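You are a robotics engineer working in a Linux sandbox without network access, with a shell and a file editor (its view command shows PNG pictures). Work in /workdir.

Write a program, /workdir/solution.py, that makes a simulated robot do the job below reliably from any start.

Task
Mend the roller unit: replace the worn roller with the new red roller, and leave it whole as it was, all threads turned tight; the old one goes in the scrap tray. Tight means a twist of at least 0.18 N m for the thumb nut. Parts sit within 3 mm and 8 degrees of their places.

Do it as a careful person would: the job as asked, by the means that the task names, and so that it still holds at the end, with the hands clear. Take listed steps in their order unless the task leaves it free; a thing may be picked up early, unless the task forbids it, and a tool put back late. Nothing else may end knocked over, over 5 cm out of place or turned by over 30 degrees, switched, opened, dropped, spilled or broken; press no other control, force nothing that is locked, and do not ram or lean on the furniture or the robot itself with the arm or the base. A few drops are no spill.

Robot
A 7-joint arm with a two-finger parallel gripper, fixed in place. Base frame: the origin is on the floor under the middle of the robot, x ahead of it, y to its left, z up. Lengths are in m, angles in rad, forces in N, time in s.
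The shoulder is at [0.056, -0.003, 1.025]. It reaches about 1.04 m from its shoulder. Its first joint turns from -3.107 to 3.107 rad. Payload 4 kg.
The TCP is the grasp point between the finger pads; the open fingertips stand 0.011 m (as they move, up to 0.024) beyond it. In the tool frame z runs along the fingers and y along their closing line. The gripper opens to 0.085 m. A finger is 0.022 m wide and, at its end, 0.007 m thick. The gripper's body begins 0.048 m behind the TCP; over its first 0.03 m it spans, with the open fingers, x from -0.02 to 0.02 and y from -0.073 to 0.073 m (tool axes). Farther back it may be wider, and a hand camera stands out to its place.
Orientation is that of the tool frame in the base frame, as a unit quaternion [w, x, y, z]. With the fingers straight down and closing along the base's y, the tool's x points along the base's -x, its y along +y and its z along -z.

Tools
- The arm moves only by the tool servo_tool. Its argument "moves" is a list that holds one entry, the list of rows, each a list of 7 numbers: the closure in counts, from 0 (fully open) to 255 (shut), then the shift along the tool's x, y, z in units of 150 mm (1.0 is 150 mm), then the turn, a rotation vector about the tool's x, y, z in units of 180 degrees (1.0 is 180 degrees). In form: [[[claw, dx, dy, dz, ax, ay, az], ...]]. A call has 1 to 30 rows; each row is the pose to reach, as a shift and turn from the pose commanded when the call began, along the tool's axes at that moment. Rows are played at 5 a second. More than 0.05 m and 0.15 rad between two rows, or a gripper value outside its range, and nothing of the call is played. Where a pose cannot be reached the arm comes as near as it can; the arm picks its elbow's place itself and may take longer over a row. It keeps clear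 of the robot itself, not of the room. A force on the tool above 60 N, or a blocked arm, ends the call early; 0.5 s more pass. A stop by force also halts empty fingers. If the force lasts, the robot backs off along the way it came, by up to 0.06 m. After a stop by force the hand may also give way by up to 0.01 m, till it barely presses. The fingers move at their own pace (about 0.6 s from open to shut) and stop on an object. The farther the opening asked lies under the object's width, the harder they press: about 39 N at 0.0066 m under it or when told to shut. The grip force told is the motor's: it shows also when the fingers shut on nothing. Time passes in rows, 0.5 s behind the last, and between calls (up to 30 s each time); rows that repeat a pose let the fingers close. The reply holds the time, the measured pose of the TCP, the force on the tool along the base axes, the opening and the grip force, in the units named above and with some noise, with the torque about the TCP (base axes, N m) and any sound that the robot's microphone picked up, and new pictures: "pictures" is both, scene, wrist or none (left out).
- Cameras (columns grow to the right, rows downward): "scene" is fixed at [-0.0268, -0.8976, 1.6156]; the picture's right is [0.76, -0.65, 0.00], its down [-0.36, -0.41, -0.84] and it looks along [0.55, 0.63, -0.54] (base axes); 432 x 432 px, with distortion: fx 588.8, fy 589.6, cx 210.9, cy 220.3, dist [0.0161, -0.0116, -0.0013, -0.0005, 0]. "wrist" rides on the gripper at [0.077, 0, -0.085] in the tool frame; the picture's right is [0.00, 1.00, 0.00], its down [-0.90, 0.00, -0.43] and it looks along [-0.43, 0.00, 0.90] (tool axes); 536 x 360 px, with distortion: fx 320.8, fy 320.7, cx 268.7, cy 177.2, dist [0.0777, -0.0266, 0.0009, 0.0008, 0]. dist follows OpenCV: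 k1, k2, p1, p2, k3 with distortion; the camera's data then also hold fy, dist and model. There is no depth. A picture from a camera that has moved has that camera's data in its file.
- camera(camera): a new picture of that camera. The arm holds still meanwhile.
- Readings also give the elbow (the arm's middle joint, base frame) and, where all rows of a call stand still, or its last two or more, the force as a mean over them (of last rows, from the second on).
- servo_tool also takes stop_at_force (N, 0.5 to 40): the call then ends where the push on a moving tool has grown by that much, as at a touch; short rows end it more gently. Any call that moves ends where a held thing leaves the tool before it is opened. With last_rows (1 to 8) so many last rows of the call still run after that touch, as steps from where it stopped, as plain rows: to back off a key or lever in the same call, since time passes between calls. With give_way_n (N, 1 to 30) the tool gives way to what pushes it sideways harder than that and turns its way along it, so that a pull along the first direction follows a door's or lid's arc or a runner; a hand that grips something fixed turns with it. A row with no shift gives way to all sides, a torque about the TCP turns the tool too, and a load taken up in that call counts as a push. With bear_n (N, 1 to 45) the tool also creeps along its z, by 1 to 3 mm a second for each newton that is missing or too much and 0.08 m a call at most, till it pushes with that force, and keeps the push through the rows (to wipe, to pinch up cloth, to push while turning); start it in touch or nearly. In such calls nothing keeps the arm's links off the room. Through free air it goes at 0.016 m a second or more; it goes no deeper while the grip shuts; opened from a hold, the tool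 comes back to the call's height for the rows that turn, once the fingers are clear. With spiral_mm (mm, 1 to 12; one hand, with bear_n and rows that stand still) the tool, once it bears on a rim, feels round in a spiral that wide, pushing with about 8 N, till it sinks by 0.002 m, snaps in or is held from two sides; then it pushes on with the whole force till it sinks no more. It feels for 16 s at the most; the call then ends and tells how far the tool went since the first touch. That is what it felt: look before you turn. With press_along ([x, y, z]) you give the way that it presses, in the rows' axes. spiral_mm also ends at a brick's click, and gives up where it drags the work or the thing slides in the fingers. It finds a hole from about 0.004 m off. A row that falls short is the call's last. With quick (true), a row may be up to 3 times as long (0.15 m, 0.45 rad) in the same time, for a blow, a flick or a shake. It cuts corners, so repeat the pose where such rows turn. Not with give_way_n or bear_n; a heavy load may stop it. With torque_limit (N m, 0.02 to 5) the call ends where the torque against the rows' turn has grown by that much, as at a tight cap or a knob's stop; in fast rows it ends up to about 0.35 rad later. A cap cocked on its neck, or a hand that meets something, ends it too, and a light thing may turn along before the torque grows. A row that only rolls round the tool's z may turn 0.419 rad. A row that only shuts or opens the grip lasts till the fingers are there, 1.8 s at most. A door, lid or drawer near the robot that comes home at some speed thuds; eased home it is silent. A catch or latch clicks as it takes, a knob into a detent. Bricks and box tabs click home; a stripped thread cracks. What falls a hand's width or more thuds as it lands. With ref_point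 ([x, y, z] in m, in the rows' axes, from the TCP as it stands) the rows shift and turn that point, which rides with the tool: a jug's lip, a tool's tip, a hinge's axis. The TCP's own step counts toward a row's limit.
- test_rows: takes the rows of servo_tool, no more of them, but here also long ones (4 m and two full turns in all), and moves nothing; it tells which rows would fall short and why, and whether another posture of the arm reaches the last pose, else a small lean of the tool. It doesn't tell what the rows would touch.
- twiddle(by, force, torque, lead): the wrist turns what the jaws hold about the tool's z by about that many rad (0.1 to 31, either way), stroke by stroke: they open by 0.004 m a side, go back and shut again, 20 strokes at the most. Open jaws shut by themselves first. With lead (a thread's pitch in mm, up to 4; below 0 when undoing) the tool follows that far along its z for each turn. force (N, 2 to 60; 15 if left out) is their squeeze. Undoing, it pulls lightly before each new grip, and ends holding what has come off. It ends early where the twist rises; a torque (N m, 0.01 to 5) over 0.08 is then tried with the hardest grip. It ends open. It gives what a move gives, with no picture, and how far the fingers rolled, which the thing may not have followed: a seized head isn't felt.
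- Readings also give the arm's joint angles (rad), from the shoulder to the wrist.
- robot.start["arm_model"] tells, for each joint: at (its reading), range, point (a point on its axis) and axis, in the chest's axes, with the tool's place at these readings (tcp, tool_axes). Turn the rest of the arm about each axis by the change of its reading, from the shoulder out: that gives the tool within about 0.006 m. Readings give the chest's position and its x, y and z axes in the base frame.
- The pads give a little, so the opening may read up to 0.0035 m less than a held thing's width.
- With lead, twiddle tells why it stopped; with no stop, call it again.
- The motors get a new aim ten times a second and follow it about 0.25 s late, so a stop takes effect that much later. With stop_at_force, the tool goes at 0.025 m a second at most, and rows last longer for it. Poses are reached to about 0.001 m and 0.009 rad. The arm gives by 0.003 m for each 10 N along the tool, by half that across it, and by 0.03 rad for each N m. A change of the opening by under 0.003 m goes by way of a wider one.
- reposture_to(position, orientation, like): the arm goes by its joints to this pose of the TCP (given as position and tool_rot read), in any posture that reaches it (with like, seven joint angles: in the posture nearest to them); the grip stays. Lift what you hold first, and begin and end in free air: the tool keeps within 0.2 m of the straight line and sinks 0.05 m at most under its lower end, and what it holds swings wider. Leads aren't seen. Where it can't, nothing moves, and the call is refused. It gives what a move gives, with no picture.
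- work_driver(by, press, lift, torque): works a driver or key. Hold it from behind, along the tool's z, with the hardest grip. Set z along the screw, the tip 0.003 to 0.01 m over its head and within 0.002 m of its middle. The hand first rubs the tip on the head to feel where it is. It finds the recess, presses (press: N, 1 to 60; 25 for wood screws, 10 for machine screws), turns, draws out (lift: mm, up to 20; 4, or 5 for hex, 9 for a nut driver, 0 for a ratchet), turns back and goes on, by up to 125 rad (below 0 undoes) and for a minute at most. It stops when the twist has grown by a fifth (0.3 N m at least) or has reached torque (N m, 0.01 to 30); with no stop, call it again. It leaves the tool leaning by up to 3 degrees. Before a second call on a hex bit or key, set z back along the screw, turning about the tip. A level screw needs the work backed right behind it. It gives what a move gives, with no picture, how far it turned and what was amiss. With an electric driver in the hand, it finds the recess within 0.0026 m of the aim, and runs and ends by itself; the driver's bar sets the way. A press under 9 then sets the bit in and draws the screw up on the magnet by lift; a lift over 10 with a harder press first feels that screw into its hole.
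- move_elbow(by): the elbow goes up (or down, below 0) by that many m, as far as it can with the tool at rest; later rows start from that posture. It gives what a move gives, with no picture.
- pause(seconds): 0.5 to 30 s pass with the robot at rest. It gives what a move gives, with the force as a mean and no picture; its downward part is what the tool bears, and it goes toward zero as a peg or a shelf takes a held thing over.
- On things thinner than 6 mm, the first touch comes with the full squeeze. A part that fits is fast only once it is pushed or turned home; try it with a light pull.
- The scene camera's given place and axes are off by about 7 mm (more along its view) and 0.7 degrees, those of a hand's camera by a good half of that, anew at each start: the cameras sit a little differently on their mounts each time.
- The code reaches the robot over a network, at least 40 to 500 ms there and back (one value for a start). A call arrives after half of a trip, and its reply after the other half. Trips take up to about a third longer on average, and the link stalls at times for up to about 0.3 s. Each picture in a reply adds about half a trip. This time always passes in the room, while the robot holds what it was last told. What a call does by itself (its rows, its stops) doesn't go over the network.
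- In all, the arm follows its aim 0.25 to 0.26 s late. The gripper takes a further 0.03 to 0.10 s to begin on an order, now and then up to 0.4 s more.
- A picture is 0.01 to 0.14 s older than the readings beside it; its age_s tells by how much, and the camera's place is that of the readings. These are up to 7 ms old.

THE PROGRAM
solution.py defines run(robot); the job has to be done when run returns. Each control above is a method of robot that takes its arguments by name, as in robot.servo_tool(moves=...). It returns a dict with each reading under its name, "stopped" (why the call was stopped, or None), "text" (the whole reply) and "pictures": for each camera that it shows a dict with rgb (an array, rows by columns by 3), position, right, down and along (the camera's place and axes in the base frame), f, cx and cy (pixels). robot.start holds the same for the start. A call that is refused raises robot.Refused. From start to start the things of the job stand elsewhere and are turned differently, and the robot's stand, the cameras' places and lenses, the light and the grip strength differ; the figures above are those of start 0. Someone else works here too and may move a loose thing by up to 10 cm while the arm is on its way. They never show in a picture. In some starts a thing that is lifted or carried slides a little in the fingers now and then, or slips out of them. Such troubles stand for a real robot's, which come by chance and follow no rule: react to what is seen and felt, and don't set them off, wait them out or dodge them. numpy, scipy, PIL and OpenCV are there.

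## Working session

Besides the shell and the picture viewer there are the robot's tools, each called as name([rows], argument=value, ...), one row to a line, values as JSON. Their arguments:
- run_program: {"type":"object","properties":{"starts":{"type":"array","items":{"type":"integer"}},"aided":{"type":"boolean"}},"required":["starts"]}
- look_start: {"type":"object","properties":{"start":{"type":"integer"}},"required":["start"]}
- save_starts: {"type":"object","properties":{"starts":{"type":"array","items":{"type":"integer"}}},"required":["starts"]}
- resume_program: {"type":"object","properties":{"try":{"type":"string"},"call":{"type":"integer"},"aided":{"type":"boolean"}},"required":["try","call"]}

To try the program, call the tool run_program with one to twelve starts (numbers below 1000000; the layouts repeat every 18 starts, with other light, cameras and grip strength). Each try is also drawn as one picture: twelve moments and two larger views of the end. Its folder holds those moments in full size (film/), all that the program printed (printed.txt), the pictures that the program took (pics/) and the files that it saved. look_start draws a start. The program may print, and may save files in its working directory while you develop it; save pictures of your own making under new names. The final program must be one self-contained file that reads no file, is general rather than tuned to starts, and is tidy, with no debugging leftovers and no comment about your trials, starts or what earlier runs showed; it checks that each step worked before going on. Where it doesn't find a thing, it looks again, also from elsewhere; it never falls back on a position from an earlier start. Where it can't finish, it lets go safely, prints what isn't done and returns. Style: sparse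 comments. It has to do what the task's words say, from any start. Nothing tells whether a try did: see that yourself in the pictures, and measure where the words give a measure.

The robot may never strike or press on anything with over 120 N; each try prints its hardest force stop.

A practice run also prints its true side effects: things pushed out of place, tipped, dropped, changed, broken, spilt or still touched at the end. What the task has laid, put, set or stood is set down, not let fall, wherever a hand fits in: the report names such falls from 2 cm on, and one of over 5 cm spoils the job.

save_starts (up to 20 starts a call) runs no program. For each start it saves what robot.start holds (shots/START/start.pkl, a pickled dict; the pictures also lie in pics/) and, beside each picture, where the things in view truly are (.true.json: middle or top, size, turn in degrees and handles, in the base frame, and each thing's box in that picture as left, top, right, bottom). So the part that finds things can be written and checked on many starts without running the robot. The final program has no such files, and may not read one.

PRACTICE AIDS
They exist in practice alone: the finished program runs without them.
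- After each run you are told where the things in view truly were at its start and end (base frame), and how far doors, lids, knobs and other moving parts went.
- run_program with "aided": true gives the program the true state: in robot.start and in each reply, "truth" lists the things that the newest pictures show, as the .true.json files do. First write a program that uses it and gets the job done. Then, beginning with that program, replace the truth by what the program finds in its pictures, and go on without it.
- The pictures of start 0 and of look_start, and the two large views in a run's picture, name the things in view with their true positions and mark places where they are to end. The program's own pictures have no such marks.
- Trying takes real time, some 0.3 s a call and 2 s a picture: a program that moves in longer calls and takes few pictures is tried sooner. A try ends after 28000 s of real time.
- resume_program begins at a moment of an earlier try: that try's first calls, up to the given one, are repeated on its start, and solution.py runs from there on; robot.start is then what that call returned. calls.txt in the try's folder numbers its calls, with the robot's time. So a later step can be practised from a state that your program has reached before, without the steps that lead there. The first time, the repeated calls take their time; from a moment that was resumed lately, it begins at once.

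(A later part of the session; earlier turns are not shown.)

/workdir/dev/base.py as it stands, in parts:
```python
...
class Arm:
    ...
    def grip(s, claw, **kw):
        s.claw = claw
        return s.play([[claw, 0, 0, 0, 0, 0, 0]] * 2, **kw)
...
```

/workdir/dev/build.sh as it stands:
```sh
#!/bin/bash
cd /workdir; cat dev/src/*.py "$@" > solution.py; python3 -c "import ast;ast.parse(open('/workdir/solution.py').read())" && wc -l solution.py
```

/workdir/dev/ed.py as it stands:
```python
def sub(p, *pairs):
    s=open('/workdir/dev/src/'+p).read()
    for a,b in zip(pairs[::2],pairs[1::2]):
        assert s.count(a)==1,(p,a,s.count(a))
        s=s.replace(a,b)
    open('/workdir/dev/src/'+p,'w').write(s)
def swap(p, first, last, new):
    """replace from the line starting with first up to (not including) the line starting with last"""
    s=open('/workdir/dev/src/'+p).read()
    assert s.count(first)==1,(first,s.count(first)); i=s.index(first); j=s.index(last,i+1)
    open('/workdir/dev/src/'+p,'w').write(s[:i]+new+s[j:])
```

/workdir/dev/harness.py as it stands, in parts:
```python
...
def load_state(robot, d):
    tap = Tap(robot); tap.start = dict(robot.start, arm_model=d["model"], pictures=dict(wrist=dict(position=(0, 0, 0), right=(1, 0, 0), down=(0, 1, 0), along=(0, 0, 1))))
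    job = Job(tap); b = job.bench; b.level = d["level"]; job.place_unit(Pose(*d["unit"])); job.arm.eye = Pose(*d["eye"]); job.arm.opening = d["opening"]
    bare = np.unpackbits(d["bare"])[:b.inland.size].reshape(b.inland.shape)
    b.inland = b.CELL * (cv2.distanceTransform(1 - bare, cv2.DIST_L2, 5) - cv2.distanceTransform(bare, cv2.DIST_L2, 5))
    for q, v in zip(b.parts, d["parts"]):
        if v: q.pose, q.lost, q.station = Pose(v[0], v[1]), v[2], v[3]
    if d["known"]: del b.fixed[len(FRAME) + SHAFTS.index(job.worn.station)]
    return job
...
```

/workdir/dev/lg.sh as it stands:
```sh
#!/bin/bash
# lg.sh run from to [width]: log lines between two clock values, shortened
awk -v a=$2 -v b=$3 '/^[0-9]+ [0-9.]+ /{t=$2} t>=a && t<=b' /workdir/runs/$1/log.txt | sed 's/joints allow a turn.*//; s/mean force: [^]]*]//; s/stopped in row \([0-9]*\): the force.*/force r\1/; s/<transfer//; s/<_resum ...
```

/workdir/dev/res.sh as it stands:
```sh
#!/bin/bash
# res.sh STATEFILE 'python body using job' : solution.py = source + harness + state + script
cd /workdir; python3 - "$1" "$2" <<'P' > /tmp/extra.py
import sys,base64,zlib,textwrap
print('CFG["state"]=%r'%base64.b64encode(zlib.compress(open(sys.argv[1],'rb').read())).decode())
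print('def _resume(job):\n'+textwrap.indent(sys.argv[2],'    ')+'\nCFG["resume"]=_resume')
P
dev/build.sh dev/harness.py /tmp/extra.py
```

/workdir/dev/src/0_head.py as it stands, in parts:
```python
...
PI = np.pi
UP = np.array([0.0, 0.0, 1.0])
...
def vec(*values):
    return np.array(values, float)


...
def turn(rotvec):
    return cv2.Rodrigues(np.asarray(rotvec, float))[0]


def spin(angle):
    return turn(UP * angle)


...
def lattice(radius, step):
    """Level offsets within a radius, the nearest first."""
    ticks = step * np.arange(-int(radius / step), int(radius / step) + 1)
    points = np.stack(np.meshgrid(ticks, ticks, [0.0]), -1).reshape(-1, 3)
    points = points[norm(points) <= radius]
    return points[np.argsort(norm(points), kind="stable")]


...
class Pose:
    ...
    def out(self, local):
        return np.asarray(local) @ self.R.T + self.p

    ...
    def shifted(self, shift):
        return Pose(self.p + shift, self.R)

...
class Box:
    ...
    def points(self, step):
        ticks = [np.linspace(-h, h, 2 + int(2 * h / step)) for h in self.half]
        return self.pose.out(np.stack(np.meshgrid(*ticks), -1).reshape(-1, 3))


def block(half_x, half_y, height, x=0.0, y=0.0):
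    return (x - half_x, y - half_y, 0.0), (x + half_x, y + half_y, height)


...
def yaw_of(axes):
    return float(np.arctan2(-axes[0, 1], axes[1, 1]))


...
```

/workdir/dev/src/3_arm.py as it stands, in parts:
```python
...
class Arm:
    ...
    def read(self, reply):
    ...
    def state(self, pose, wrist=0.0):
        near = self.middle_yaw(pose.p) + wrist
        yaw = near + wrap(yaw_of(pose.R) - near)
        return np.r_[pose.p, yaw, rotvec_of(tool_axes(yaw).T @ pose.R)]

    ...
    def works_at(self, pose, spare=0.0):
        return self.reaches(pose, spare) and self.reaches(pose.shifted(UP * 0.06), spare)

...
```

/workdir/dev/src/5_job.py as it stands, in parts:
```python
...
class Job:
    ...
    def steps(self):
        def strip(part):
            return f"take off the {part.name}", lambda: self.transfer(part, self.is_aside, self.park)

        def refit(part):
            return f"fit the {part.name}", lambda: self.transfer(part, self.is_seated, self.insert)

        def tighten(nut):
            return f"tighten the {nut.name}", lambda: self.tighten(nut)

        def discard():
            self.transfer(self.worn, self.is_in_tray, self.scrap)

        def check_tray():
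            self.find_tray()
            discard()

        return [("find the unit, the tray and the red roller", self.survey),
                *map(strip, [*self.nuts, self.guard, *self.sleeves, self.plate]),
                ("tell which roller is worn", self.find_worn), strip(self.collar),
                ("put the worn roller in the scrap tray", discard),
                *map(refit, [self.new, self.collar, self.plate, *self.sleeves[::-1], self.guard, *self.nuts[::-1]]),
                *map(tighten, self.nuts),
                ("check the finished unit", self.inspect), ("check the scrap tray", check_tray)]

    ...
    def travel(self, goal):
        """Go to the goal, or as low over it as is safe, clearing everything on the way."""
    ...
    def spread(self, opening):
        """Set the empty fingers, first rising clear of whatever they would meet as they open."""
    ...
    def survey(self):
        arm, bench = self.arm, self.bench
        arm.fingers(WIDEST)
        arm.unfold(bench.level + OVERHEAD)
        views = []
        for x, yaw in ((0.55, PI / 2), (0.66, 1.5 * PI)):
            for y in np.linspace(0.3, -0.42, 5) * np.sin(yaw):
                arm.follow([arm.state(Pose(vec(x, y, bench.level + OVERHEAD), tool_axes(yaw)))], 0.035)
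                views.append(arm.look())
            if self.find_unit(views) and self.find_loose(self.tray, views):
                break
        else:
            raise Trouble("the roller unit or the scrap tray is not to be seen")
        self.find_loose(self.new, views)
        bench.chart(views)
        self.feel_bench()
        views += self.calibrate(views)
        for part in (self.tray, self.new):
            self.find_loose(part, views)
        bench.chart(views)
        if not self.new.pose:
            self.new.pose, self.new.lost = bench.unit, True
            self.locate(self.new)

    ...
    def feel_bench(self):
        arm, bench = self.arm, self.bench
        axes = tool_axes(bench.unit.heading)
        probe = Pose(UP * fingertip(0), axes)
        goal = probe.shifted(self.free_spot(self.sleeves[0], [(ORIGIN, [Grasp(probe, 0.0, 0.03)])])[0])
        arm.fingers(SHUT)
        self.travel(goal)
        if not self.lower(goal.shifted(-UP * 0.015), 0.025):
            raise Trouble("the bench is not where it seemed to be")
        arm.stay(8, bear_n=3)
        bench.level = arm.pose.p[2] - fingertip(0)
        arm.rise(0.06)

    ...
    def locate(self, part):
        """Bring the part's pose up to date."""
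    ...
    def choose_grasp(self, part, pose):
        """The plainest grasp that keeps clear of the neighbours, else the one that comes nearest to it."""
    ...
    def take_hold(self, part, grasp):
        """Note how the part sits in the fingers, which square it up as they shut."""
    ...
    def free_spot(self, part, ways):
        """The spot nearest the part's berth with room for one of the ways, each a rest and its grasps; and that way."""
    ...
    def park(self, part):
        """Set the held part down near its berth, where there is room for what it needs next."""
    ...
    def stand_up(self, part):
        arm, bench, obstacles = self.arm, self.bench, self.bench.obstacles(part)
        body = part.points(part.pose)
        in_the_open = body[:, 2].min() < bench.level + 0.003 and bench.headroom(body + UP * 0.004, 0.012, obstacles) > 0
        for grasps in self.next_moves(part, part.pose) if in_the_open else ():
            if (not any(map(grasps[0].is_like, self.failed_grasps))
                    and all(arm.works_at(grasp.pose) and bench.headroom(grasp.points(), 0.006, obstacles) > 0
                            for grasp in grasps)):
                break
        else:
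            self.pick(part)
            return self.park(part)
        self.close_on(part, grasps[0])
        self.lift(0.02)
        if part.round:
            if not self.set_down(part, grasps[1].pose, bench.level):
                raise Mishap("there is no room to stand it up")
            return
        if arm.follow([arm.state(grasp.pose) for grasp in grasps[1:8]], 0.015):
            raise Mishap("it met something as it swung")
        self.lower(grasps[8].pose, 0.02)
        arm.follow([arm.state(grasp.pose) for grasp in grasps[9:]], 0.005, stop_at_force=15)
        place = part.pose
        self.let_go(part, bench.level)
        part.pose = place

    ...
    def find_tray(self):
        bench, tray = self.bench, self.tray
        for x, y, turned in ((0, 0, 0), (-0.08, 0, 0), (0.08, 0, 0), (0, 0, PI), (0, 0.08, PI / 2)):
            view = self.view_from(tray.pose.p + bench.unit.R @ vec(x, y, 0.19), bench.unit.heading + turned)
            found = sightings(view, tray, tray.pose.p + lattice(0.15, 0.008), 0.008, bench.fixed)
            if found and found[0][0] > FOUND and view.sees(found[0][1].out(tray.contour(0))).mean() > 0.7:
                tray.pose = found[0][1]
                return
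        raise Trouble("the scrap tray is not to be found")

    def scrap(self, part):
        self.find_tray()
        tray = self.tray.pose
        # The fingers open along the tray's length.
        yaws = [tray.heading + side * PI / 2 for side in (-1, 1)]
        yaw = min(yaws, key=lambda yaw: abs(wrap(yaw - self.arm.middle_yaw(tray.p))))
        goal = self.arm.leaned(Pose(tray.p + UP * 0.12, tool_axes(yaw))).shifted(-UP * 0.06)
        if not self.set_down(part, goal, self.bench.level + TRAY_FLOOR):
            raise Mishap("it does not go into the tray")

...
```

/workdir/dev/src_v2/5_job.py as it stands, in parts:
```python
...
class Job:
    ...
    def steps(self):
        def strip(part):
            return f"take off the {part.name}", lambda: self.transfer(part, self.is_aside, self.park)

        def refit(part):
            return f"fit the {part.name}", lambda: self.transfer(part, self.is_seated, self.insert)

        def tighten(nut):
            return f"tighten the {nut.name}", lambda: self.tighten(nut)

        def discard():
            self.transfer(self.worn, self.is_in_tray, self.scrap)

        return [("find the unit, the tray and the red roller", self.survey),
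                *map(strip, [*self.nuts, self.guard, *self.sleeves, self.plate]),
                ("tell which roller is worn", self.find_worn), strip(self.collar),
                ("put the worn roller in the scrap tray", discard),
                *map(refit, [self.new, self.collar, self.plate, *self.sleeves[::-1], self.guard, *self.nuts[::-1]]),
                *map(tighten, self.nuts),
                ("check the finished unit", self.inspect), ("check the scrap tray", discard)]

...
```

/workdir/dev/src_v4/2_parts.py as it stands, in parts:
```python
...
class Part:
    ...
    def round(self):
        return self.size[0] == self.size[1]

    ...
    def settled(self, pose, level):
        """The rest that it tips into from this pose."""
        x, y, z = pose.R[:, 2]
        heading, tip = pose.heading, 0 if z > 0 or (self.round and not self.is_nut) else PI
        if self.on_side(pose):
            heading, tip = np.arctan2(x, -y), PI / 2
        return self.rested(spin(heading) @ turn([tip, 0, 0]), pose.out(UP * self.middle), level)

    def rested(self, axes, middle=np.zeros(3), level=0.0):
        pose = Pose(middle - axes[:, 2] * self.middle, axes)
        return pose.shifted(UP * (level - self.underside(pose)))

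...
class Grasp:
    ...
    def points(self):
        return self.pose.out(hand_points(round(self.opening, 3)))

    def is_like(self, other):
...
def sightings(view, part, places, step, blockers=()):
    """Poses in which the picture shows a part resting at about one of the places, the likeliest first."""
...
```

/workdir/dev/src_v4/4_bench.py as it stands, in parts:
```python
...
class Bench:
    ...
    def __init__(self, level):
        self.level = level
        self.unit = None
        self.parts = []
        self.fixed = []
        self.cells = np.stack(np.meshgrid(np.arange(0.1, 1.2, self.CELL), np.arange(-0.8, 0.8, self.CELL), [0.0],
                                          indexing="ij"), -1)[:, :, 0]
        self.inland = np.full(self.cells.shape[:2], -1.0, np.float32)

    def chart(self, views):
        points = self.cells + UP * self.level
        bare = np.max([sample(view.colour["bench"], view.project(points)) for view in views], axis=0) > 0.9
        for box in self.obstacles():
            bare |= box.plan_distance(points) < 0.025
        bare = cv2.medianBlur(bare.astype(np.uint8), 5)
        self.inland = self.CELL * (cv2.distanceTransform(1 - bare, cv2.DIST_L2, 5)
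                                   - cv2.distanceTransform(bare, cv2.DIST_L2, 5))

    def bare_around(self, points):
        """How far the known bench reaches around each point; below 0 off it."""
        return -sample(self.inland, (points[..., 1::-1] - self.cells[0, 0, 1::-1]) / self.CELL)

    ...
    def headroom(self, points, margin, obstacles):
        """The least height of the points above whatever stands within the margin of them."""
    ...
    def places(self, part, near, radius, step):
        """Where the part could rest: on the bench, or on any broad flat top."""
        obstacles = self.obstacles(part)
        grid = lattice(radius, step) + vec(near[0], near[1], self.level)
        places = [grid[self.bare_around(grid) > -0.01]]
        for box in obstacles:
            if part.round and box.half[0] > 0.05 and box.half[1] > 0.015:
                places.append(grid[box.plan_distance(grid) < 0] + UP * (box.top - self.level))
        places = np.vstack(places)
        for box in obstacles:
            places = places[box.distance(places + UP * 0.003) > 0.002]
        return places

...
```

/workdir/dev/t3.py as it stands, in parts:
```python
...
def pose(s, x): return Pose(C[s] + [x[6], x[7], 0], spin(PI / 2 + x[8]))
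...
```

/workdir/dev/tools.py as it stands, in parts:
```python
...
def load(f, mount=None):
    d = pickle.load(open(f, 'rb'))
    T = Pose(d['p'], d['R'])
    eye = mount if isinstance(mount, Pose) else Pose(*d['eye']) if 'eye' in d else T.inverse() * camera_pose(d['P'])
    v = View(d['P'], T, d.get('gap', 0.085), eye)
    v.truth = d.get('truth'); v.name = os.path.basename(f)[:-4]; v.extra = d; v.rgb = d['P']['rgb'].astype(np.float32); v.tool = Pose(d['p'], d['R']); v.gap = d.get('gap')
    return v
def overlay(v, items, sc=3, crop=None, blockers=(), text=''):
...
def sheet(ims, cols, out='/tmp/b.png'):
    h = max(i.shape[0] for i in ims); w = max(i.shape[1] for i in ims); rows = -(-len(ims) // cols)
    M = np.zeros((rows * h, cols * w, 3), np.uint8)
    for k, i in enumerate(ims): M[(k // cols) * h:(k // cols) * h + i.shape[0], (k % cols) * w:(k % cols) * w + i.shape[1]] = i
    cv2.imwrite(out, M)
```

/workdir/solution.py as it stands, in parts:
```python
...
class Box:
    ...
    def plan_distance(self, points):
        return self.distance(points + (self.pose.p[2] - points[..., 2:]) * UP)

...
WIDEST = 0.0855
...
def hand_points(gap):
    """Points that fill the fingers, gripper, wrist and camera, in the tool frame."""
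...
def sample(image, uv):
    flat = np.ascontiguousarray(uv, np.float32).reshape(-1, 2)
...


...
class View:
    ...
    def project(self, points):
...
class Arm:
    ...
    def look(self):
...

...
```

```bash
cd /workdir; dev/lg.sh 034_start115 585 612 190 | sed 's/J\[[^]]*\]//'| cut -c1-170; grep -E "PIC 03[1-3]" runs/034_start115/log.txt | sed 's/\(PIC [^ ]*\).*\(worn roller[^;]*\).*/\1 \2/'; echo; dev/lg.sh 034_start114 694 830 190 | sed 's/J\[[^]]*\]//'| cut -c1-150 | tail -22; cat > /tmp/g.py <<'E'
exec(open('/workdir/dev/tools.py').read())
import sys
ims=[]
for f in sys.argv[2:]:
    v=load(glob.glob('/workdir/runs/'+f+'*.pkl')[0]); P=v.extra['parts']
    ims.append(overlay(v,[(tray_outline,Pose(*P['scrap tray'][:2]))] if 'scrap tray' in P else [],sc=1))
sheet(ims,int(sys.argv[1]))
E
python3 /tmp/g.py 3 034_start115/031 034_start115/032 034_start115/033
```

```text
247 586.1 feel<lift<pick<discard 20 {'saf': 8} [0.7102, 0.0454, 0.8948] yaw 1.571 tilt 0.004  F [-0.6, 0.0, -1.2] gap 0.0312 33.1 
## DROP worn roller row 1 of 21
248 589.0 travel<view_from<find_tray<scrap 7  [0.7119, 0.0648, 0.9195] yaw 1.571 tilt 0.006  F [0.2, -0.1, -0.6] gap 0.0 26.3 
## 589 call 248 worn roller: it slipped out of the fingers
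249 590.6 fingers<spread<see_on_studs<locate 2  [0.7119, 0.0648, 0.9195] yaw 1.571 tilt 0.006  F [0.9, 0.4, -0.1] gap 0.0456 0.2 
250 592.5 travel<see_on_studs<locate<discard 6  [0.7098, 0.0452, 0.8512] yaw 1.571 tilt 0.007  F [1.1, 0.0, 0.4] gap 0.0456 0.0 
251 593.4 look<see_on_studs<locate<discard 1  [0.7097, 0.0452, 0.8514] yaw 1.571 tilt 0.007  F [-0.7, -0.2, -0.7] gap 0.0456 0.1 
   PIC 030_see_on_studs
     ev see_on_studs worn roller 0.69 [0.7097 0.0439 0.7657] h 1.573 up 1.00
252 596.1 feel<close_on<pick<discard 9 {'saf': 6} [0.7094, 0.0437, 0.8164] yaw 1.571 tilt 0.008  F [0.0, 0.4, -0.4] gap 0.0456 0.0 
253 597.0 settle<close_on<pick<discard 1  [0.7094, 0.0439, 0.8168] yaw 1.574 tilt 0.006  F [0.1, -0.2, -0.4] gap 0.0456 0.1 
254 598.3 fingers<close_on<pick<discard 2  [0.7097, 0.044, 0.8164] yaw 1.579 tilt 0.004  F [0.8, -0.3, 0.2] gap 0.0315 32.5 
255 603.0 feel<lift<pick<discard 19 {'saf': 8} [0.7104, 0.044, 0.8922] yaw 1.579 tilt 0.004  F [0.5, -0.6, -0.1] gap 0.0315 33.3 
## DROP worn roller row 7 of 21
256 606.9 travel<view_from<find_tray<scrap 13  [0.7185, 0.1795, 0.9169] yaw 1.579 tilt 0.004  F [-0.1, 0.3, -0.1] gap 0.0001 26.5  heard: thud
## 607 call 256 worn roller: it slipped out of the fingers
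257 608.6 fingers<spread<lookouts<search_small<locate 2  [0.7185, 0.1795, 0.9169] yaw 1.579 tilt 0.004  F [0.2, -0.3, 0.0] gap 0.0852 0.0 
258 610.2 travel<lookouts<search_small<locate 4  [0.7186, 0.1789, 0.9405] yaw 1.568 tilt 0.003  F [-0.1, 0.4, 0.2] gap 0.0852 0.1 
259 611.1 look<lookouts<search_small<locate 1  [0.7185, 0.1789, 0.9401] yaw 1.568 tilt 0.003  F [0.4, 0.1, -0.7] gap 0.0852 0.1 
   PIC 031_lookouts
     ev sightings worn roller 0.47 [0.6585 0.2932 0.7559] h 1.370 up 0.00
     ev sightings worn roller 0.43 [0.6581 0.288  0.7559] h 1.374 up 0.00
     ev sightings worn roller 0.27 [0.6537 0.2793 0.7559] h 1.617 up -0.00
     ev sightings worn roller 0.32 [0.6582 0.2764 0.7559] h 1.715 up 0.00
   PIC 031_lookouts worn roller [0.683, 0.288, 0.756] y-100.0 t90
   PIC 032_see_loose worn roller [0.683, 0.288, 0.756] y-100.0 t90
   PIC 033_find_tray worn roller [0.73, 0.356, 0.919] y-177.0 t84

     ev sightings thrust collar 0.32 [ 0.5404 -0.2691  0.74  ] h -0.000 up 1.00
     ev sightings thrust collar 0.28 [ 0.5368 -0.2737  0.749 ] h 2.498 up 0.00
330 757.7 fingers<spread<see_loose<search_small<locate 2  [0.6087, -0.2055, 0.9403] yaw -1.571 tilt 0.000  F [0.4, 0.1, 0.8] gap 0.0395 0.1 
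331 763.3 travel<see_loose<search_small<locate 24  [0.5673, -0.2355, 0.8544] yaw 2.576 tilt 0.000  F [0.0, 0.3, 0.3] gap 0.0395 0.1 
332 768.3 travel<see_loose<search_small<locate 22  [0.5429, -0.2557, 0.8211] yaw 1.294 tilt 0.843  F [0.6, -0.3, 0.1] gap 0.0395 0.0 
333 769.1 look<see_loose<search_small<locate 1  [0.5427, -0.2554, 0.822] yaw 1.294 tilt 0.843  F [0.8, 0.2, 0.3] gap 0.0395 0.1 
   PIC 048_see_loose
     ev see_loose thrust collar 0.68 [ 0.535  -0.2705  0.749 ] h 1.606 up -0.00
     ev sightings thrust collar 0.68 [ 0.535  -0.2705  0.749 ] h 1.606 up 0.00
     ev sightings thrust collar 0.27 [ 0.54   -0.2706  0.74  ] h 0.000 up 1.00
334 771.8 fingers<spread<close_on<pick<stand_up 2  [0.5426, -0.2554, 0.8219] yaw 1.294 tilt 0.843  F [0.1, -0.5, -0.7] gap 0.0256 0.0 
335 775.1 feel<close_on<pick<stand_up 14 {'saf': 6} [0.5438, -0.2554, 0.7674] yaw 1.302 tilt 0.843  F [0.3, -0.1, -1.0] gap 0.0256 0.1 
336 776.1 settle<close_on<pick<stand_up 1  [0.5436, -0.254, 0.7663] yaw 1.308 tilt 0.840  F [0.4, -0.2, 1.0] gap 0.0256 0.1 
337 776.9 settle<close_on<pick<stand_up 1  [0.5433, -0.2547, 0.7664] yaw 1.308 tilt 0.840  F [0.0, -0.3, -0.9] gap 0.0256 0.0 
338 778.1 fingers<close_on<pick<stand_up 2  [0.5433, -0.2548, 0.7664] yaw 1.308 tilt 0.840  F [0.0, 0.2, 0.0] gap 0.0092 29.6 
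339 780.1 feel<lift<pick<stand_up 7 {'saf': 8} [0.5429, -0.2557, 0.7909] yaw 1.308 tilt 0.838  F [-0.6, -0.1, -0.4] gap 0.0092 30.1 
## 780 call 339 Stopped: there is no room for the thrust collar
## 780 call 339 Not done: fit the thrust collar; fit the top plate; fit the right spacer sleeve; fit the left spacer sleeve; fit the finger guard; fit
340 812.8 feel<withdraw 17 {'saf': 3} [0.5433, -0.2558, 0.7649] yaw 1.308 tilt 0.840  F [0.3, -0.8, -0.2] gap 0.0092 30.1 STOP force r11
341 814.0 fingers<withdraw 2  [0.5433, -0.2558, 0.7649] yaw 1.308 tilt 0.840  F [-0.4, -0.3, 0.3] gap 0.0215 0.0 
342 819.4 feel<rise<withdraw 24 {'saf': 20} [0.5431, -0.2558, 0.8833] yaw 1.310 tilt 0.838  F [0.4, -0.2, -0.1] gap 0.0215 0.0 
343 824.4 feel<rise<withdraw 22 {'saf': 20} [0.5432, -0.2563, 0.9905] yaw 1.308 tilt 0.838  F [0.2, 0.0, 0.4] gap 0.0215 0.1 
```

View /tmp/b.png

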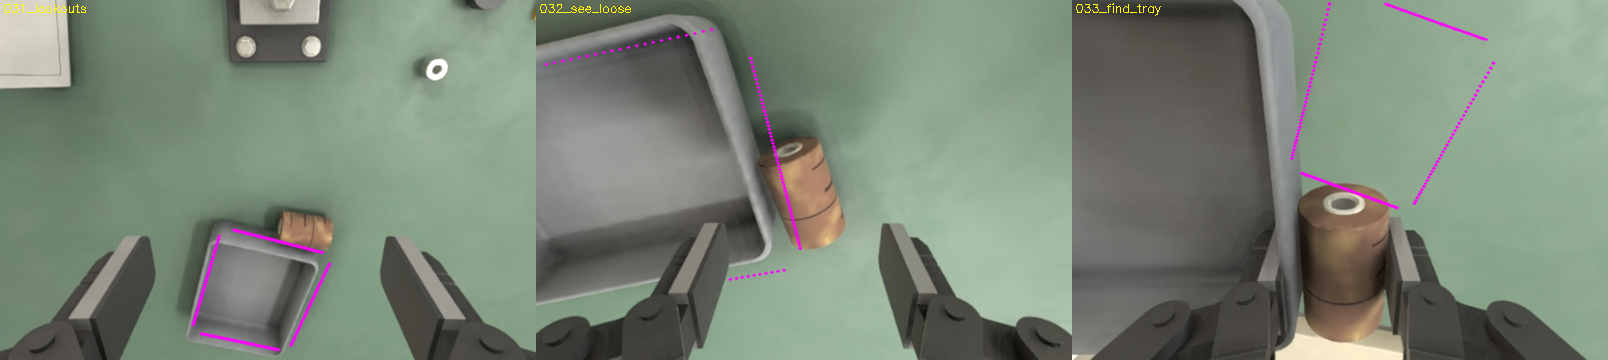

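```bash
cd /workdir; ls runs/034_start114/*.st | tail -2; cat > /tmp/h.py <<'E'
exec(open('/workdir/dev/tools.py').read())
os.chdir('/tmp'); exec(open('/workdir/dev/harness.py').read())
P=builtins.print
class Rb:
    Refused=Exception
    start=pickle.load(open('/workdir/shots/0/start.pkl','rb'))
job=load_state(Rb(),pickle.load(open(sorted(glob.glob('/workdir/runs/034_start114/*.st'))[-1],'rb'))); b=job.bench; part=job.collar
part.pose=Pose(vec(0.535,-0.2705,0.749),spin(1.606)@turn([PI/2,0,0])); part.lost=False
g=job.choose_grasp(part,part.pose); P(g.pose.p,yaw_of(g.pose.R),g.width,g.opening,g.room)
job.arm.gap=0.0092; job.arm.pose=g.pose; job.arm.now=job.arm.state(g.pose); job.take_hold(part,g)
def fs(part,ways):
    P(len(ways))
    for rest,gs in ways[:8]:
        P([round(float(x.points()[:,2].min()),4) for x in gs],[round(yaw_of(x.pose.R),2) for x in gs], [job.arm.works_at(x.pose.shifted(vec(0.5,0.2,b.level))) for x in gs], part.points(rest)[:,2].min())
    raise SystemExit
job.free_spot=fs; job.park(part)
E
python3 /tmp/h.py; dev/lg.sh 034_start113 1000 1060 190 | sed 's/J\[[^]]*\]//'| cut -c1-150 | head -14; grep "PIC" runs/034_start113/log.txt | tail -42 | sed 's/; */\n/g' | grep -E "thumb nut" | sed 's/.*thumb nut/nut/' | sort | uniq -c
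```

```text
runs/034_start114/state_0295.st
runs/034_start114/state_0305.st
[ 0.54362685 -0.25511231  0.76582965] 1.306 0.01431936371990411 0.02531936371990411 0.0012051627657928554
96
[0.0017, 0.0021, 0.002] [1.31, 2.88, 2.88] [True, True, False] 0.0
[0.0017, 0.0021, 0.002] [1.31, -0.26, -0.26] [True, False, False] 0.0
[0.0017, 0.002, 0.0021] [1.31, 2.88, 2.88] [True, False, True] 0.0
[0.0017, 0.002, 0.0021] [1.31, -0.26, -0.26] [True, False, False] 0.0
[0.0017, 0.0021, 0.002] [1.05, 2.62, 2.62] [True, True, False] 0.0
[0.0017, 0.0021, 0.002] [1.05, -0.52, -0.52] [True, True, True] 0.0
[0.0017, 0.002, 0.0021] [1.05, 2.62, 2.62] [True, False, True] 0.0
[0.0017, 0.002, 0.0021] [1.05, -0.52, -0.52] [True, True, True] 0.0
444 1001.2 fingers<close_on<pick 2  [0.3733, -0.3415, 0.7683] yaw -1.568 tilt 0.008  F [-0.8, -0.3, -0.1] gap 0.0272 39.1 
445 1003.1 feel<lift<pick 6 {'saf': 8} [0.3739, -0.3426, 0.7889] yaw -1.568 tilt 0.006  F [0.7, 0.0, 0.5] gap 0.0272 40.0 
## DROP right thumb nut row 11 of 16
446 1007.8 travel<insert 17  [0.5614, -0.2889, 0.8947] yaw -1.755 tilt 0.002  F [-0.4, 0.3, 0.3] gap 0.0 32.6  heard: thud
## 1008 call 446 right thumb nut: it slipped out of the fingers
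447 1009.3 fingers<spread<see_on_studs<locate 2  [0.5614, -0.2889, 0.8947] yaw -1.755 tilt 0.002  F [1.0, -0.9, -0.7] gap 0.0405 0.0 
448 1014.8 travel<see_on_studs<locate 24  [0.5584, -0.2873, 0.9104] yaw 2.008 tilt 0.006  F [-0.9, 0.8, 0.3] gap 0.0405 0.1 
449 1016.5 travel<see_on_studs<locate 5  [0.5586, -0.2879, 0.9134] yaw 1.568 tilt 0.004  F [-0.1, 0.7, 0.5] gap 0.0405 0.0 
450 1017.4 look<see_on_studs<locate 1  [0.5586, -0.288, 0.9137] yaw 1.569 tilt 0.004  F [0.5, 1.0, 0.4] gap 0.0405 0.0 
   PIC 064_see_on_studs
     ev see_on_studs right thumb nut 0.00 [ 0.5605 -0.2879  0.8538] h 1.572 up 1.00
451 1023.1 travel<see_on_studs<locate 24  [0.5599, -0.287, 0.9126] yaw -2.220 tilt 0.003  F [0.9, 0.9, -0.4] gap 0.0405 0.0 
452 1025.2 travel<see_on_studs<locate 7  [0.5597, -0.2879, 0.9123] yaw -1.568 tilt 0.002  F [-0.6, -0.6, 0.1] gap 0.0405 0.0 
453 1026.1 look<see_on_studs<locate 1  [0.5598, -0.2878, 0.9124] yaw -1.568 tilt 0.003  F [-0.6, 0.3, 0.0] gap 0.0405 0.0 
     29 nut [0.235, -0.499, 0.753] y-134.0 t90
     42 nut [0.337, -0.059, 0.748] y-90.0 t0
     13 nut [0.374, -0.341, 0.748] y-57.0 t0
```

```bash
cd /workdir; python3 - <<'E'
s=open('/tmp/h.py').read()
s=s[:s.index('def fs(')]+'''
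import collections
def fs(part,ways):
    obstacles=b.obstacles(part)+[Box(b.unit,*block(0.104,0.03,0.126))]
    ways = [(k, part.points(rest) + UP * 0.001, grasps, np.vstack([grasp.points() for grasp in grasps])) for k, (rest, grasps) in enumerate(ways)]
    spots=b.unit.out([*part.berth,0])+lattice(0.8,0.05); spots=spots[b.bare_around(spots)>0.04]; C=collections.Counter(); H=[]
    for spot,(k,body,grasps,hand) in product(spots,ways):
        w=tuple(job.arm.works_at(g.pose.shifted(spot),0.04) for g in grasps); C[w]+=1
        if all(w): H.append((b.headroom(body+spot,.02,obstacles),b.headroom(hand+spot,.012,obstacles)))
    P(C); H=np.array(H); P(H.max(0),((H[:,0]>0)&(H[:,1]>-.001)).sum())
    raise SystemExit
job.free_spot=fs; job.park(part)
'''
open('/tmp/h2.py','w').write(s)
E
python3 /tmp/h2.py; grep -n "^339 \|^338 " runs/034_start114/log.txt | cut -c1-250; dev/lg.sh 034_start114 694 758 150 | grep -E "ev (see|tumb)|PIC" | tr '\n' ';' | cut -c1-1500
```

```text
[ 0.54362685 -0.25511231  0.76582965] 1.306 0.01431936371990411 0.02531936371990411 0.0012051627657928554
Counter({(False, False, False): 6738, (True, False, False): 3494, (False, True, False): 3477, (False, False, True): 3477, (False, True, True): 2220, (True, True, False): 665, (True, False, True): 665})
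560:338 778.1 fingers<close_on<pick<stand_up<transfer 2  [0.5433, -0.2548, 0.7664] yaw 1.308 tilt 0.840 J[0.4 1.3 0.9 1.5 -0.1 0.8 -1.7] F [0.0, 0.2, 0.0] M [0.01, -0.01, 0.0] gap 0.0092 29.6 
561:339 780.1 feel<lift<pick<stand_up<transfer 7 {'stop_at_force': 8} [0.5429, -0.2557, 0.7909] yaw 1.308 tilt 0.838 J[0.4 1.2 1.0 1.5 -0.1 0.8 -1.7] F [-0.6, -0.1, -0.4] M [0.01, 0.0, -0.01] gap 0.0092 30.1 
   PIC 040_see_on_studs;     ev see_on_studs thrust collar 0.00 [ 0.7099 -0.1058  0.8182] h 1.571 up 1.00;   PIC 041_see_on_studs;     ev see_on_studs thrust collar 0.00 [ 0.7099 -0.1058  0.8184] h 1.571 up 1.00;   PIC 042_lookouts;   PIC 043_lookouts;   PIC 044_lookouts;     ev tumbled thrust collar 0.00 [ 0.7102 -0.1507  0.8257] h -0.177 tilt 12;   PIC 045_see_on_studs;     ev see_on_studs thrust collar 0.00 [ 0.7101 -0.1058  0.8178] h 1.571 up 1.00;   PIC 046_see_on_studs;     ev see_on_studs thrust collar 0.00 [ 0.7099 -0.1058  0.8179] h 1.571 up 1.00;   PIC 047_lookouts;Traceback (most recent call last):
  File "/tmp/h2.py", line 22, in <module>
    job.free_spot=fs; job.park(part)
                      ~~~~~~~~^^^^^^
  File "/workdir/dev/src/5_job.py", line 554, in park
    spot, k = self.free_spot(part, ways)
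              ~~~~~~~~~~~~~~^^^^^^^^^^^^
  File "/tmp/h2.py", line 20, in fs
    P(C); H=np.array(H); P(H.max(0),((H[:,0]>0)&(H[:,1]>-.001)).sum())
                           ~~~~~^^^
    return umr_maximum(a, axis, None, out, keepdims, initial, where)
ValueError: zero-size array to reduction operation maximum which has no identity
```

```bash
cd /workdir; cp -r dev/src dev/src_v5; cat > /tmp/e.py <<'E'
exec(open('/workdir/dev/ed.py').read())
sub('2_parts.py','''        return self.pose.out(hand_points(round(self.opening, 3)))
''','''        """The hand, both open and shut on the part."""
        return self.pose.out(np.vstack([hand_points(round(gap, 3)) for gap in (self.opening, self.width)]))
''')
sub('4_bench.py','''        self.inland = np.full(self.cells.shape[:2], -1.0, np.float32)
''','''        self.bare = np.zeros(self.cells.shape[:2], bool)
        self.inland = np.full(self.bare.shape, -1.0, np.float32)
''','places = [grid[self.bare_around(grid) > -0.01]]','places = [grid[self.bare_around(grid) > -0.015]]')
swap('4_bench.py','    def chart(self, views):','        self.inland = self.CELL','''    def chart(self, views, boxes=()):
        """Add what the views show of the bench, and the ground round these known things."""
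        points = self.cells + UP * self.level
        for view in views:
            self.bare |= sample(view.colour["bench"], view.project(points)) > 0.9
        for box in boxes:
            self.bare |= box.plan_distance(points) < 0.025
        bare = cv2.medianBlur(self.bare.astype(np.uint8), 5)
''')
sub('5_job.py','''        bench.chart(views)
        self.feel_bench()''','''        bench.chart(views, bench.obstacles())
        self.feel_bench()''',
'''        bench.chart(views)
        if not self.new.pose:''','''        bench.bare[:] = False
        bench.chart(views, bench.obstacles())
        if not self.new.pose:''',
'''                    self.travel(goal)
                yield arm.look()
''','''                    self.travel(goal)
                view = arm.look()
                self.bench.chart([view])
                yield view
''',
'''        def check_tray():
            self.find_tray()
            discard()

''','',
'("check the scrap tray", check_tray)','("check the scrap tray", discard)',
'''        self.find_tray()
        tray = self.tray.pose
''','''        tray = self.tray.pose
''',
'''                    self.park(part)
                self.locate(part)
''','''                    self.park(part)
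                if part is self.worn:
                    self.find_tray()
                self.locate(part)
''',
'''        bench, tray = self.bench, self.tray
        for x, y, turned in ((0, 0, 0), (-0.08, 0, 0), (0.08, 0, 0), (0, 0, PI), (0, 0.08, PI / 2)):''',
'''        bench, tray = self.bench, self.tray
        self.spread(WIDEST)
        for x, y, turned in ((0, 0, 0), (-0.08, 0, 0), (0.08, 0, 0), (0, 0, PI), (0, 0.08, PI / 2)):''',
'''            spot, k = self.free_spot(part, ways)
            self.failed_spots''','''            try:
                spot, k = self.free_spot(part, ways)
            except Trouble:
                # Any open spot will do for a change of grip.
                spot, k = self.free_spot(part, [(rest, grasps[:1]) for rest, grasps in ways])
            self.failed_spots''')
E
python3 /tmp/e.py; sed -i 's/    b.inland = b.CELL \* (cv2.distanceTransform(1 - bare/    b.bare = bare > 0; b.inland = b.CELL * (cv2.distanceTransform(1 - bare/' dev/harness.py; dev/build.sh; cp dev/clean_v5.py solution.py
for a in "112 574 612" "126 938 962"; do set -- $a; dev/lg.sh 034_start$1 $2 $3 190 | sed 's/J\[[^]]*\]//' | grep -E "ev (see|tumb)|close_on|##|PIC" | cut -c1-140; grep PIC runs/034_start$1/log.txt | sed 's/; */\n/g' | grep "thrust collar" | sed 's/.*thrust collar/collar/' | grep -v "0.82\]" | uniq -c | head -5; done
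```

```text
1829 solution.py
## 575 call 235 thrust collar: it slipped out of the fingers
   PIC 028_lookouts
   PIC 029_see_loose
     ev see_loose thrust collar 0.66 [ 0.6325 -0.0843  0.7658] h -0.042 up 1.00
   PIC 030_see_loose
     ev see_loose thrust collar 0.71 [ 0.6291 -0.0846  0.7468] h 0.000 up 1.00
244 600.0 fingers<spread<close_on<pick 2  [0.6205, -0.0844, 0.8587] yaw 3.140 tilt 0.362  F [0.0, 0.1, -0.4] gap 0.0244 0.1 
245 601.5 travel<close_on<pick 4  [0.6251, -0.0849, 0.8619] yaw 3.140 tilt 0.239  F [0.2, 0.3, -1.7] gap 0.0244 0.0 
246 606.4 feel<close_on<pick 21 {'saf': 6} [0.6238, -0.0843, 0.7886] yaw 3.140 tilt 0.239  F [-0.6, 1.0, 1.5] gap 0.0244 0.0 STOP force r21
247 608.5 feel<rise<close_on<pick 7 {'saf': 20} [0.6248, -0.0847, 0.8185] yaw 3.140 tilt 0.241  F [-0.8, 0.2, 0.5] gap 0.0244 0.0 
## 608 call 247 thrust collar: the fingers met something on the way down
      6 collar [0.633, -0.084, 0.77] y-90.0 t0
      7 collar [0.573, -0.228, 0.744] y0.0 t0
      1 collar [0.66, -0.006, 0.848] y0.0 t0
## 939 call 377 thrust collar: it slipped out of the fingers
   PIC 055_lookouts
   PIC 056_see_loose
     ev see_loose thrust collar 0.88 [ 0.6564 -0.255   0.7399] h 0.048 up 1.00
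385 953.5 fingers<spread<close_on<pick 2  [0.6567, -0.2546, 0.819] yaw 0.002 tilt 0.006  F [-0.4, 0.0, -1.2] gap 0.0285 0.1 
386 957.0 feel<close_on<pick 13 {'saf': 6} [0.6563, -0.2553, 0.7739] yaw 0.002 tilt 0.009  F [-0.8, 0.4, -0.1] gap 0.0285 0.1 STOP force r13
387 959.0 feel<rise<close_on<pick 7 {'saf': 20} [0.656, -0.2553, 0.8039] yaw 0.002 tilt 0.006  F [-0.1, -0.9, -0.4] gap 0.0285 0.1 
## 959 call 387 thrust collar: the fingers met something on the way down
      7 collar [0.637, -0.314, 0.744] y-90.0 t0
      3 collar [0.656, -0.255, 0.744] y-90.0 t0
      1 collar [0.709, -0.106, 0.847] y-180.0 t0
```

```bash
cd /workdir; cat > /tmp/h3.py <<'E'
exec(open('/workdir/dev/tools.py').read())
os.chdir('/tmp'); exec(open('/workdir/dev/harness.py').read())
P=builtins.print
class Rb:
    Refused=Exception
    start=pickle.load(open('/workdir/shots/0/start.pkl','rb'))
class Found(Exception): pass
job=load_state(Rb(),pickle.load(open('/workdir/runs/034_start114/state_0305.st','rb'))); b=job.bench; part=job.collar
part.pose=Pose(vec(0.535,-0.2705,0.749),spin(1.606)@turn([PI/2,0,0])); part.lost=False
for k in range(2):
    g=job.choose_grasp(part,part.pose); P('grasp',g.pose.p,yaw_of(g.pose.R),g.pose.R[2,2],g.width,g.opening,g.room)
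    job.arm.gap=round(g.width,3) if k else 0.0092; job.arm.pose=g.pose; job.arm.now=job.arm.state(g.pose); job.take_hold(part,g)
    def sd(part,goal,level,slack): part.pose=part.settled(goal*job.grip,level); P('goal',goal.p,yaw_of(goal.R)); return True
    job.set_down=sd; t=time.time(); job.park(part); P('%.0fs'%(time.time()-t))
job=load_state(Rb(),pickle.load(open('/workdir/runs/034_start115/state_0256.st','rb'))); b=job.bench; part=job.worn
v=load(glob.glob('/workdir/runs/034_start115/031*.pkl')[0]); f=sightings(v,job.tray,job.tray.pose.p+lattice(0.15,0.008),0.008,b.fixed); P(f[0][0],f[0][1].p, f[0][1].heading)
for pose in (job.tray.pose,Pose(vec(0.739,0.364,b.level),spin(np.radians(-106)))):
    job.tray.pose=Pose(pose.p, spin(f[0][1].heading)) if pose is not job.tray.pose else pose
    part.pose=part.rested(spin(1.39)@turn([PI/2,0,0]),vec(0.683,0.288,0),b.level)
    g=job.choose_grasp(part,part.pose); P('grasp',g.pose.p,yaw_of(g.pose.R),g.pose.R[2,2],g.width,g.opening,g.room)
E
python3 /tmp/h3.py; dev/res.sh runs/034_start113/state_0446.st 'nut = job.nuts[1]
nut.pose, nut.lost = Pose(job.arm.pose.p - UP * 0.03, np.eye(3)), True
job.transfer(nut, job.is_seated, job.insert)
print("ok")'
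```

```text
grasp [ 0.53894625 -0.25469739  0.76988115] 1.606 -0.751805729140895 0.009 0.015 0.0019492104525477005
goal [ 0.62145901 -0.29760823  0.76988206] -2.6177996981860088
26s
grasp [ 0.63501418 -0.28977863  0.76558841] -1.0470033713911122 -1.0 0.018 0.032 0.0014999999999999458
goal [ 0.59751418 -0.25227863  0.76558841] -1.5706021469894103
4s
0.9098856414510368 [0.73919063 0.36362411 0.73989901] 1.296622731912492
grasp [0.683      0.288      0.76769674] 2.9607963267948962 -0.9999999999999996 0.032 0.038 0.0004999387685852286
grasp [0.683      0.288      0.76286341] 1.39 -1.0 0.05 0.061 0.0020000000000000018
1929 solution.py
```

resume_program(try="034_start113", call=446, aided=true)

```text
start 113: the program ran to its end; ended at 1345 s after 118 calls; force stops 0; side effects: none; picture: runs/035_start113/film.png
truly, at the start (base frame, m): red roller middle [0.639, -0.355, 0.765], turned 155.0 degrees; knurled roller middle [0.56, -0.2, 0.791], turned -90.0 degrees; guide roller middle [0.56, -0.244, 0.791], turned -90.0 degrees; top plate middle [0.56, -0.2, 0.834], turned -90.0 degrees; finger guard middle [0.56, -0.2, 0.855], turned -90.0 degrees; spacer sleeve middle [0.56, -0.288, 0.838], turned -90.0 degrees; thumb nut middle [0.56, -0.112, 0.857], turned -90.0 degrees; thumb nut middle [0.56, -0.288, 0.857], turned -90.0 degrees; worn roller middle [0.56, -0.156, 0.791], turned -90.0 degrees; unit scrap top [0.436, 0.008, 0.744], turned -87.0 degrees
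truly, at the end (base frame, m): red roller middle [0.56, -0.156, 0.791], turned 155.0 degrees; knurled roller middle [0.56, -0.2, 0.791], turned -90.0 degrees; guide roller middle [0.56, -0.244, 0.791], turned -90.0 degrees; top plate middle [0.561, -0.2, 0.834], turned -90.0 degrees; finger guard middle [0.56, -0.199, 0.855], turned -90.0 degrees; spacer sleeve middle [0.56, -0.288, 0.838], turned -90.0 degrees; thumb nut middle [0.337, -0.059, 0.748], turned -90.0 degrees; thumb nut middle [0.56, -0.288, 0.857], turned 72.0 degrees; worn roller middle [0.435, 0.007, 0.769], turned 3.0 degrees; unit scrap top [0.436, 0.008, 0.744], turned -87.0 degrees; roller unit leaflet middle [0.851, -0.137, 0.873], turned -97.0 degrees; scrap tray middle [0.436, 0.008, 0.759], turned -87.0 degrees
1345 ok
clock 1345 calls 118 pics 14
```

```bash
cd /workdir; ls; ls dev; ls runs | tail -15; wc -l dev/src/*; cat dev/build.sh
```

```text
dev
pics
runs
shots
solution.py
start0
base.py
build.sh
clean_v5.py
drops.py
droptest.py
e1.py
e2.py
e3.py
e4.py
e5.py
e6.py
ed.py
harness.py
lg.sh
measure.py
mk.sh
mk2.sh
mock.py
mock2.py
mont.py
mounts.pkl
mounts2.pkl
oldstate.py
p0_head.py
p1_view.py
res.sh
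s12_guard.st
s12_plate.st
src
src_v1
src_v2
src_v3
src_v4
src_v5
t1.py
t2.py
t3.py
t4.py
t5.py
t6.py
t7.py
t8.py
t9.py
tools.py
torture.py
u1.py
u2.py
u3.py
u4.py
u5.py
u6.py
units.pkl
v1.py
v2.py
v3.py
v4.py
v6.py
v7.py
v8.py
031_start111
032_start105
032_start107
033_start105
034_start112
034_start113
034_start114
034_start115
034_start116
034_start117
034_start118
034_start119
034_start124
034_start126
035_start113
  169 dev/src/0_head.py
  194 dev/src/1_view.py
  406 dev/src/2_parts.py
  167 dev/src/3_arm.py
   71 dev/src/4_bench.py
  822 dev/src/5_job.py
 1829 total
#!/bin/bash
cd /workdir; cat dev/src/*.py "$@" > solution.py; python3 -c "import ast;ast.parse(open('/workdir/solution.py').read())" && wc -l solution.py
```

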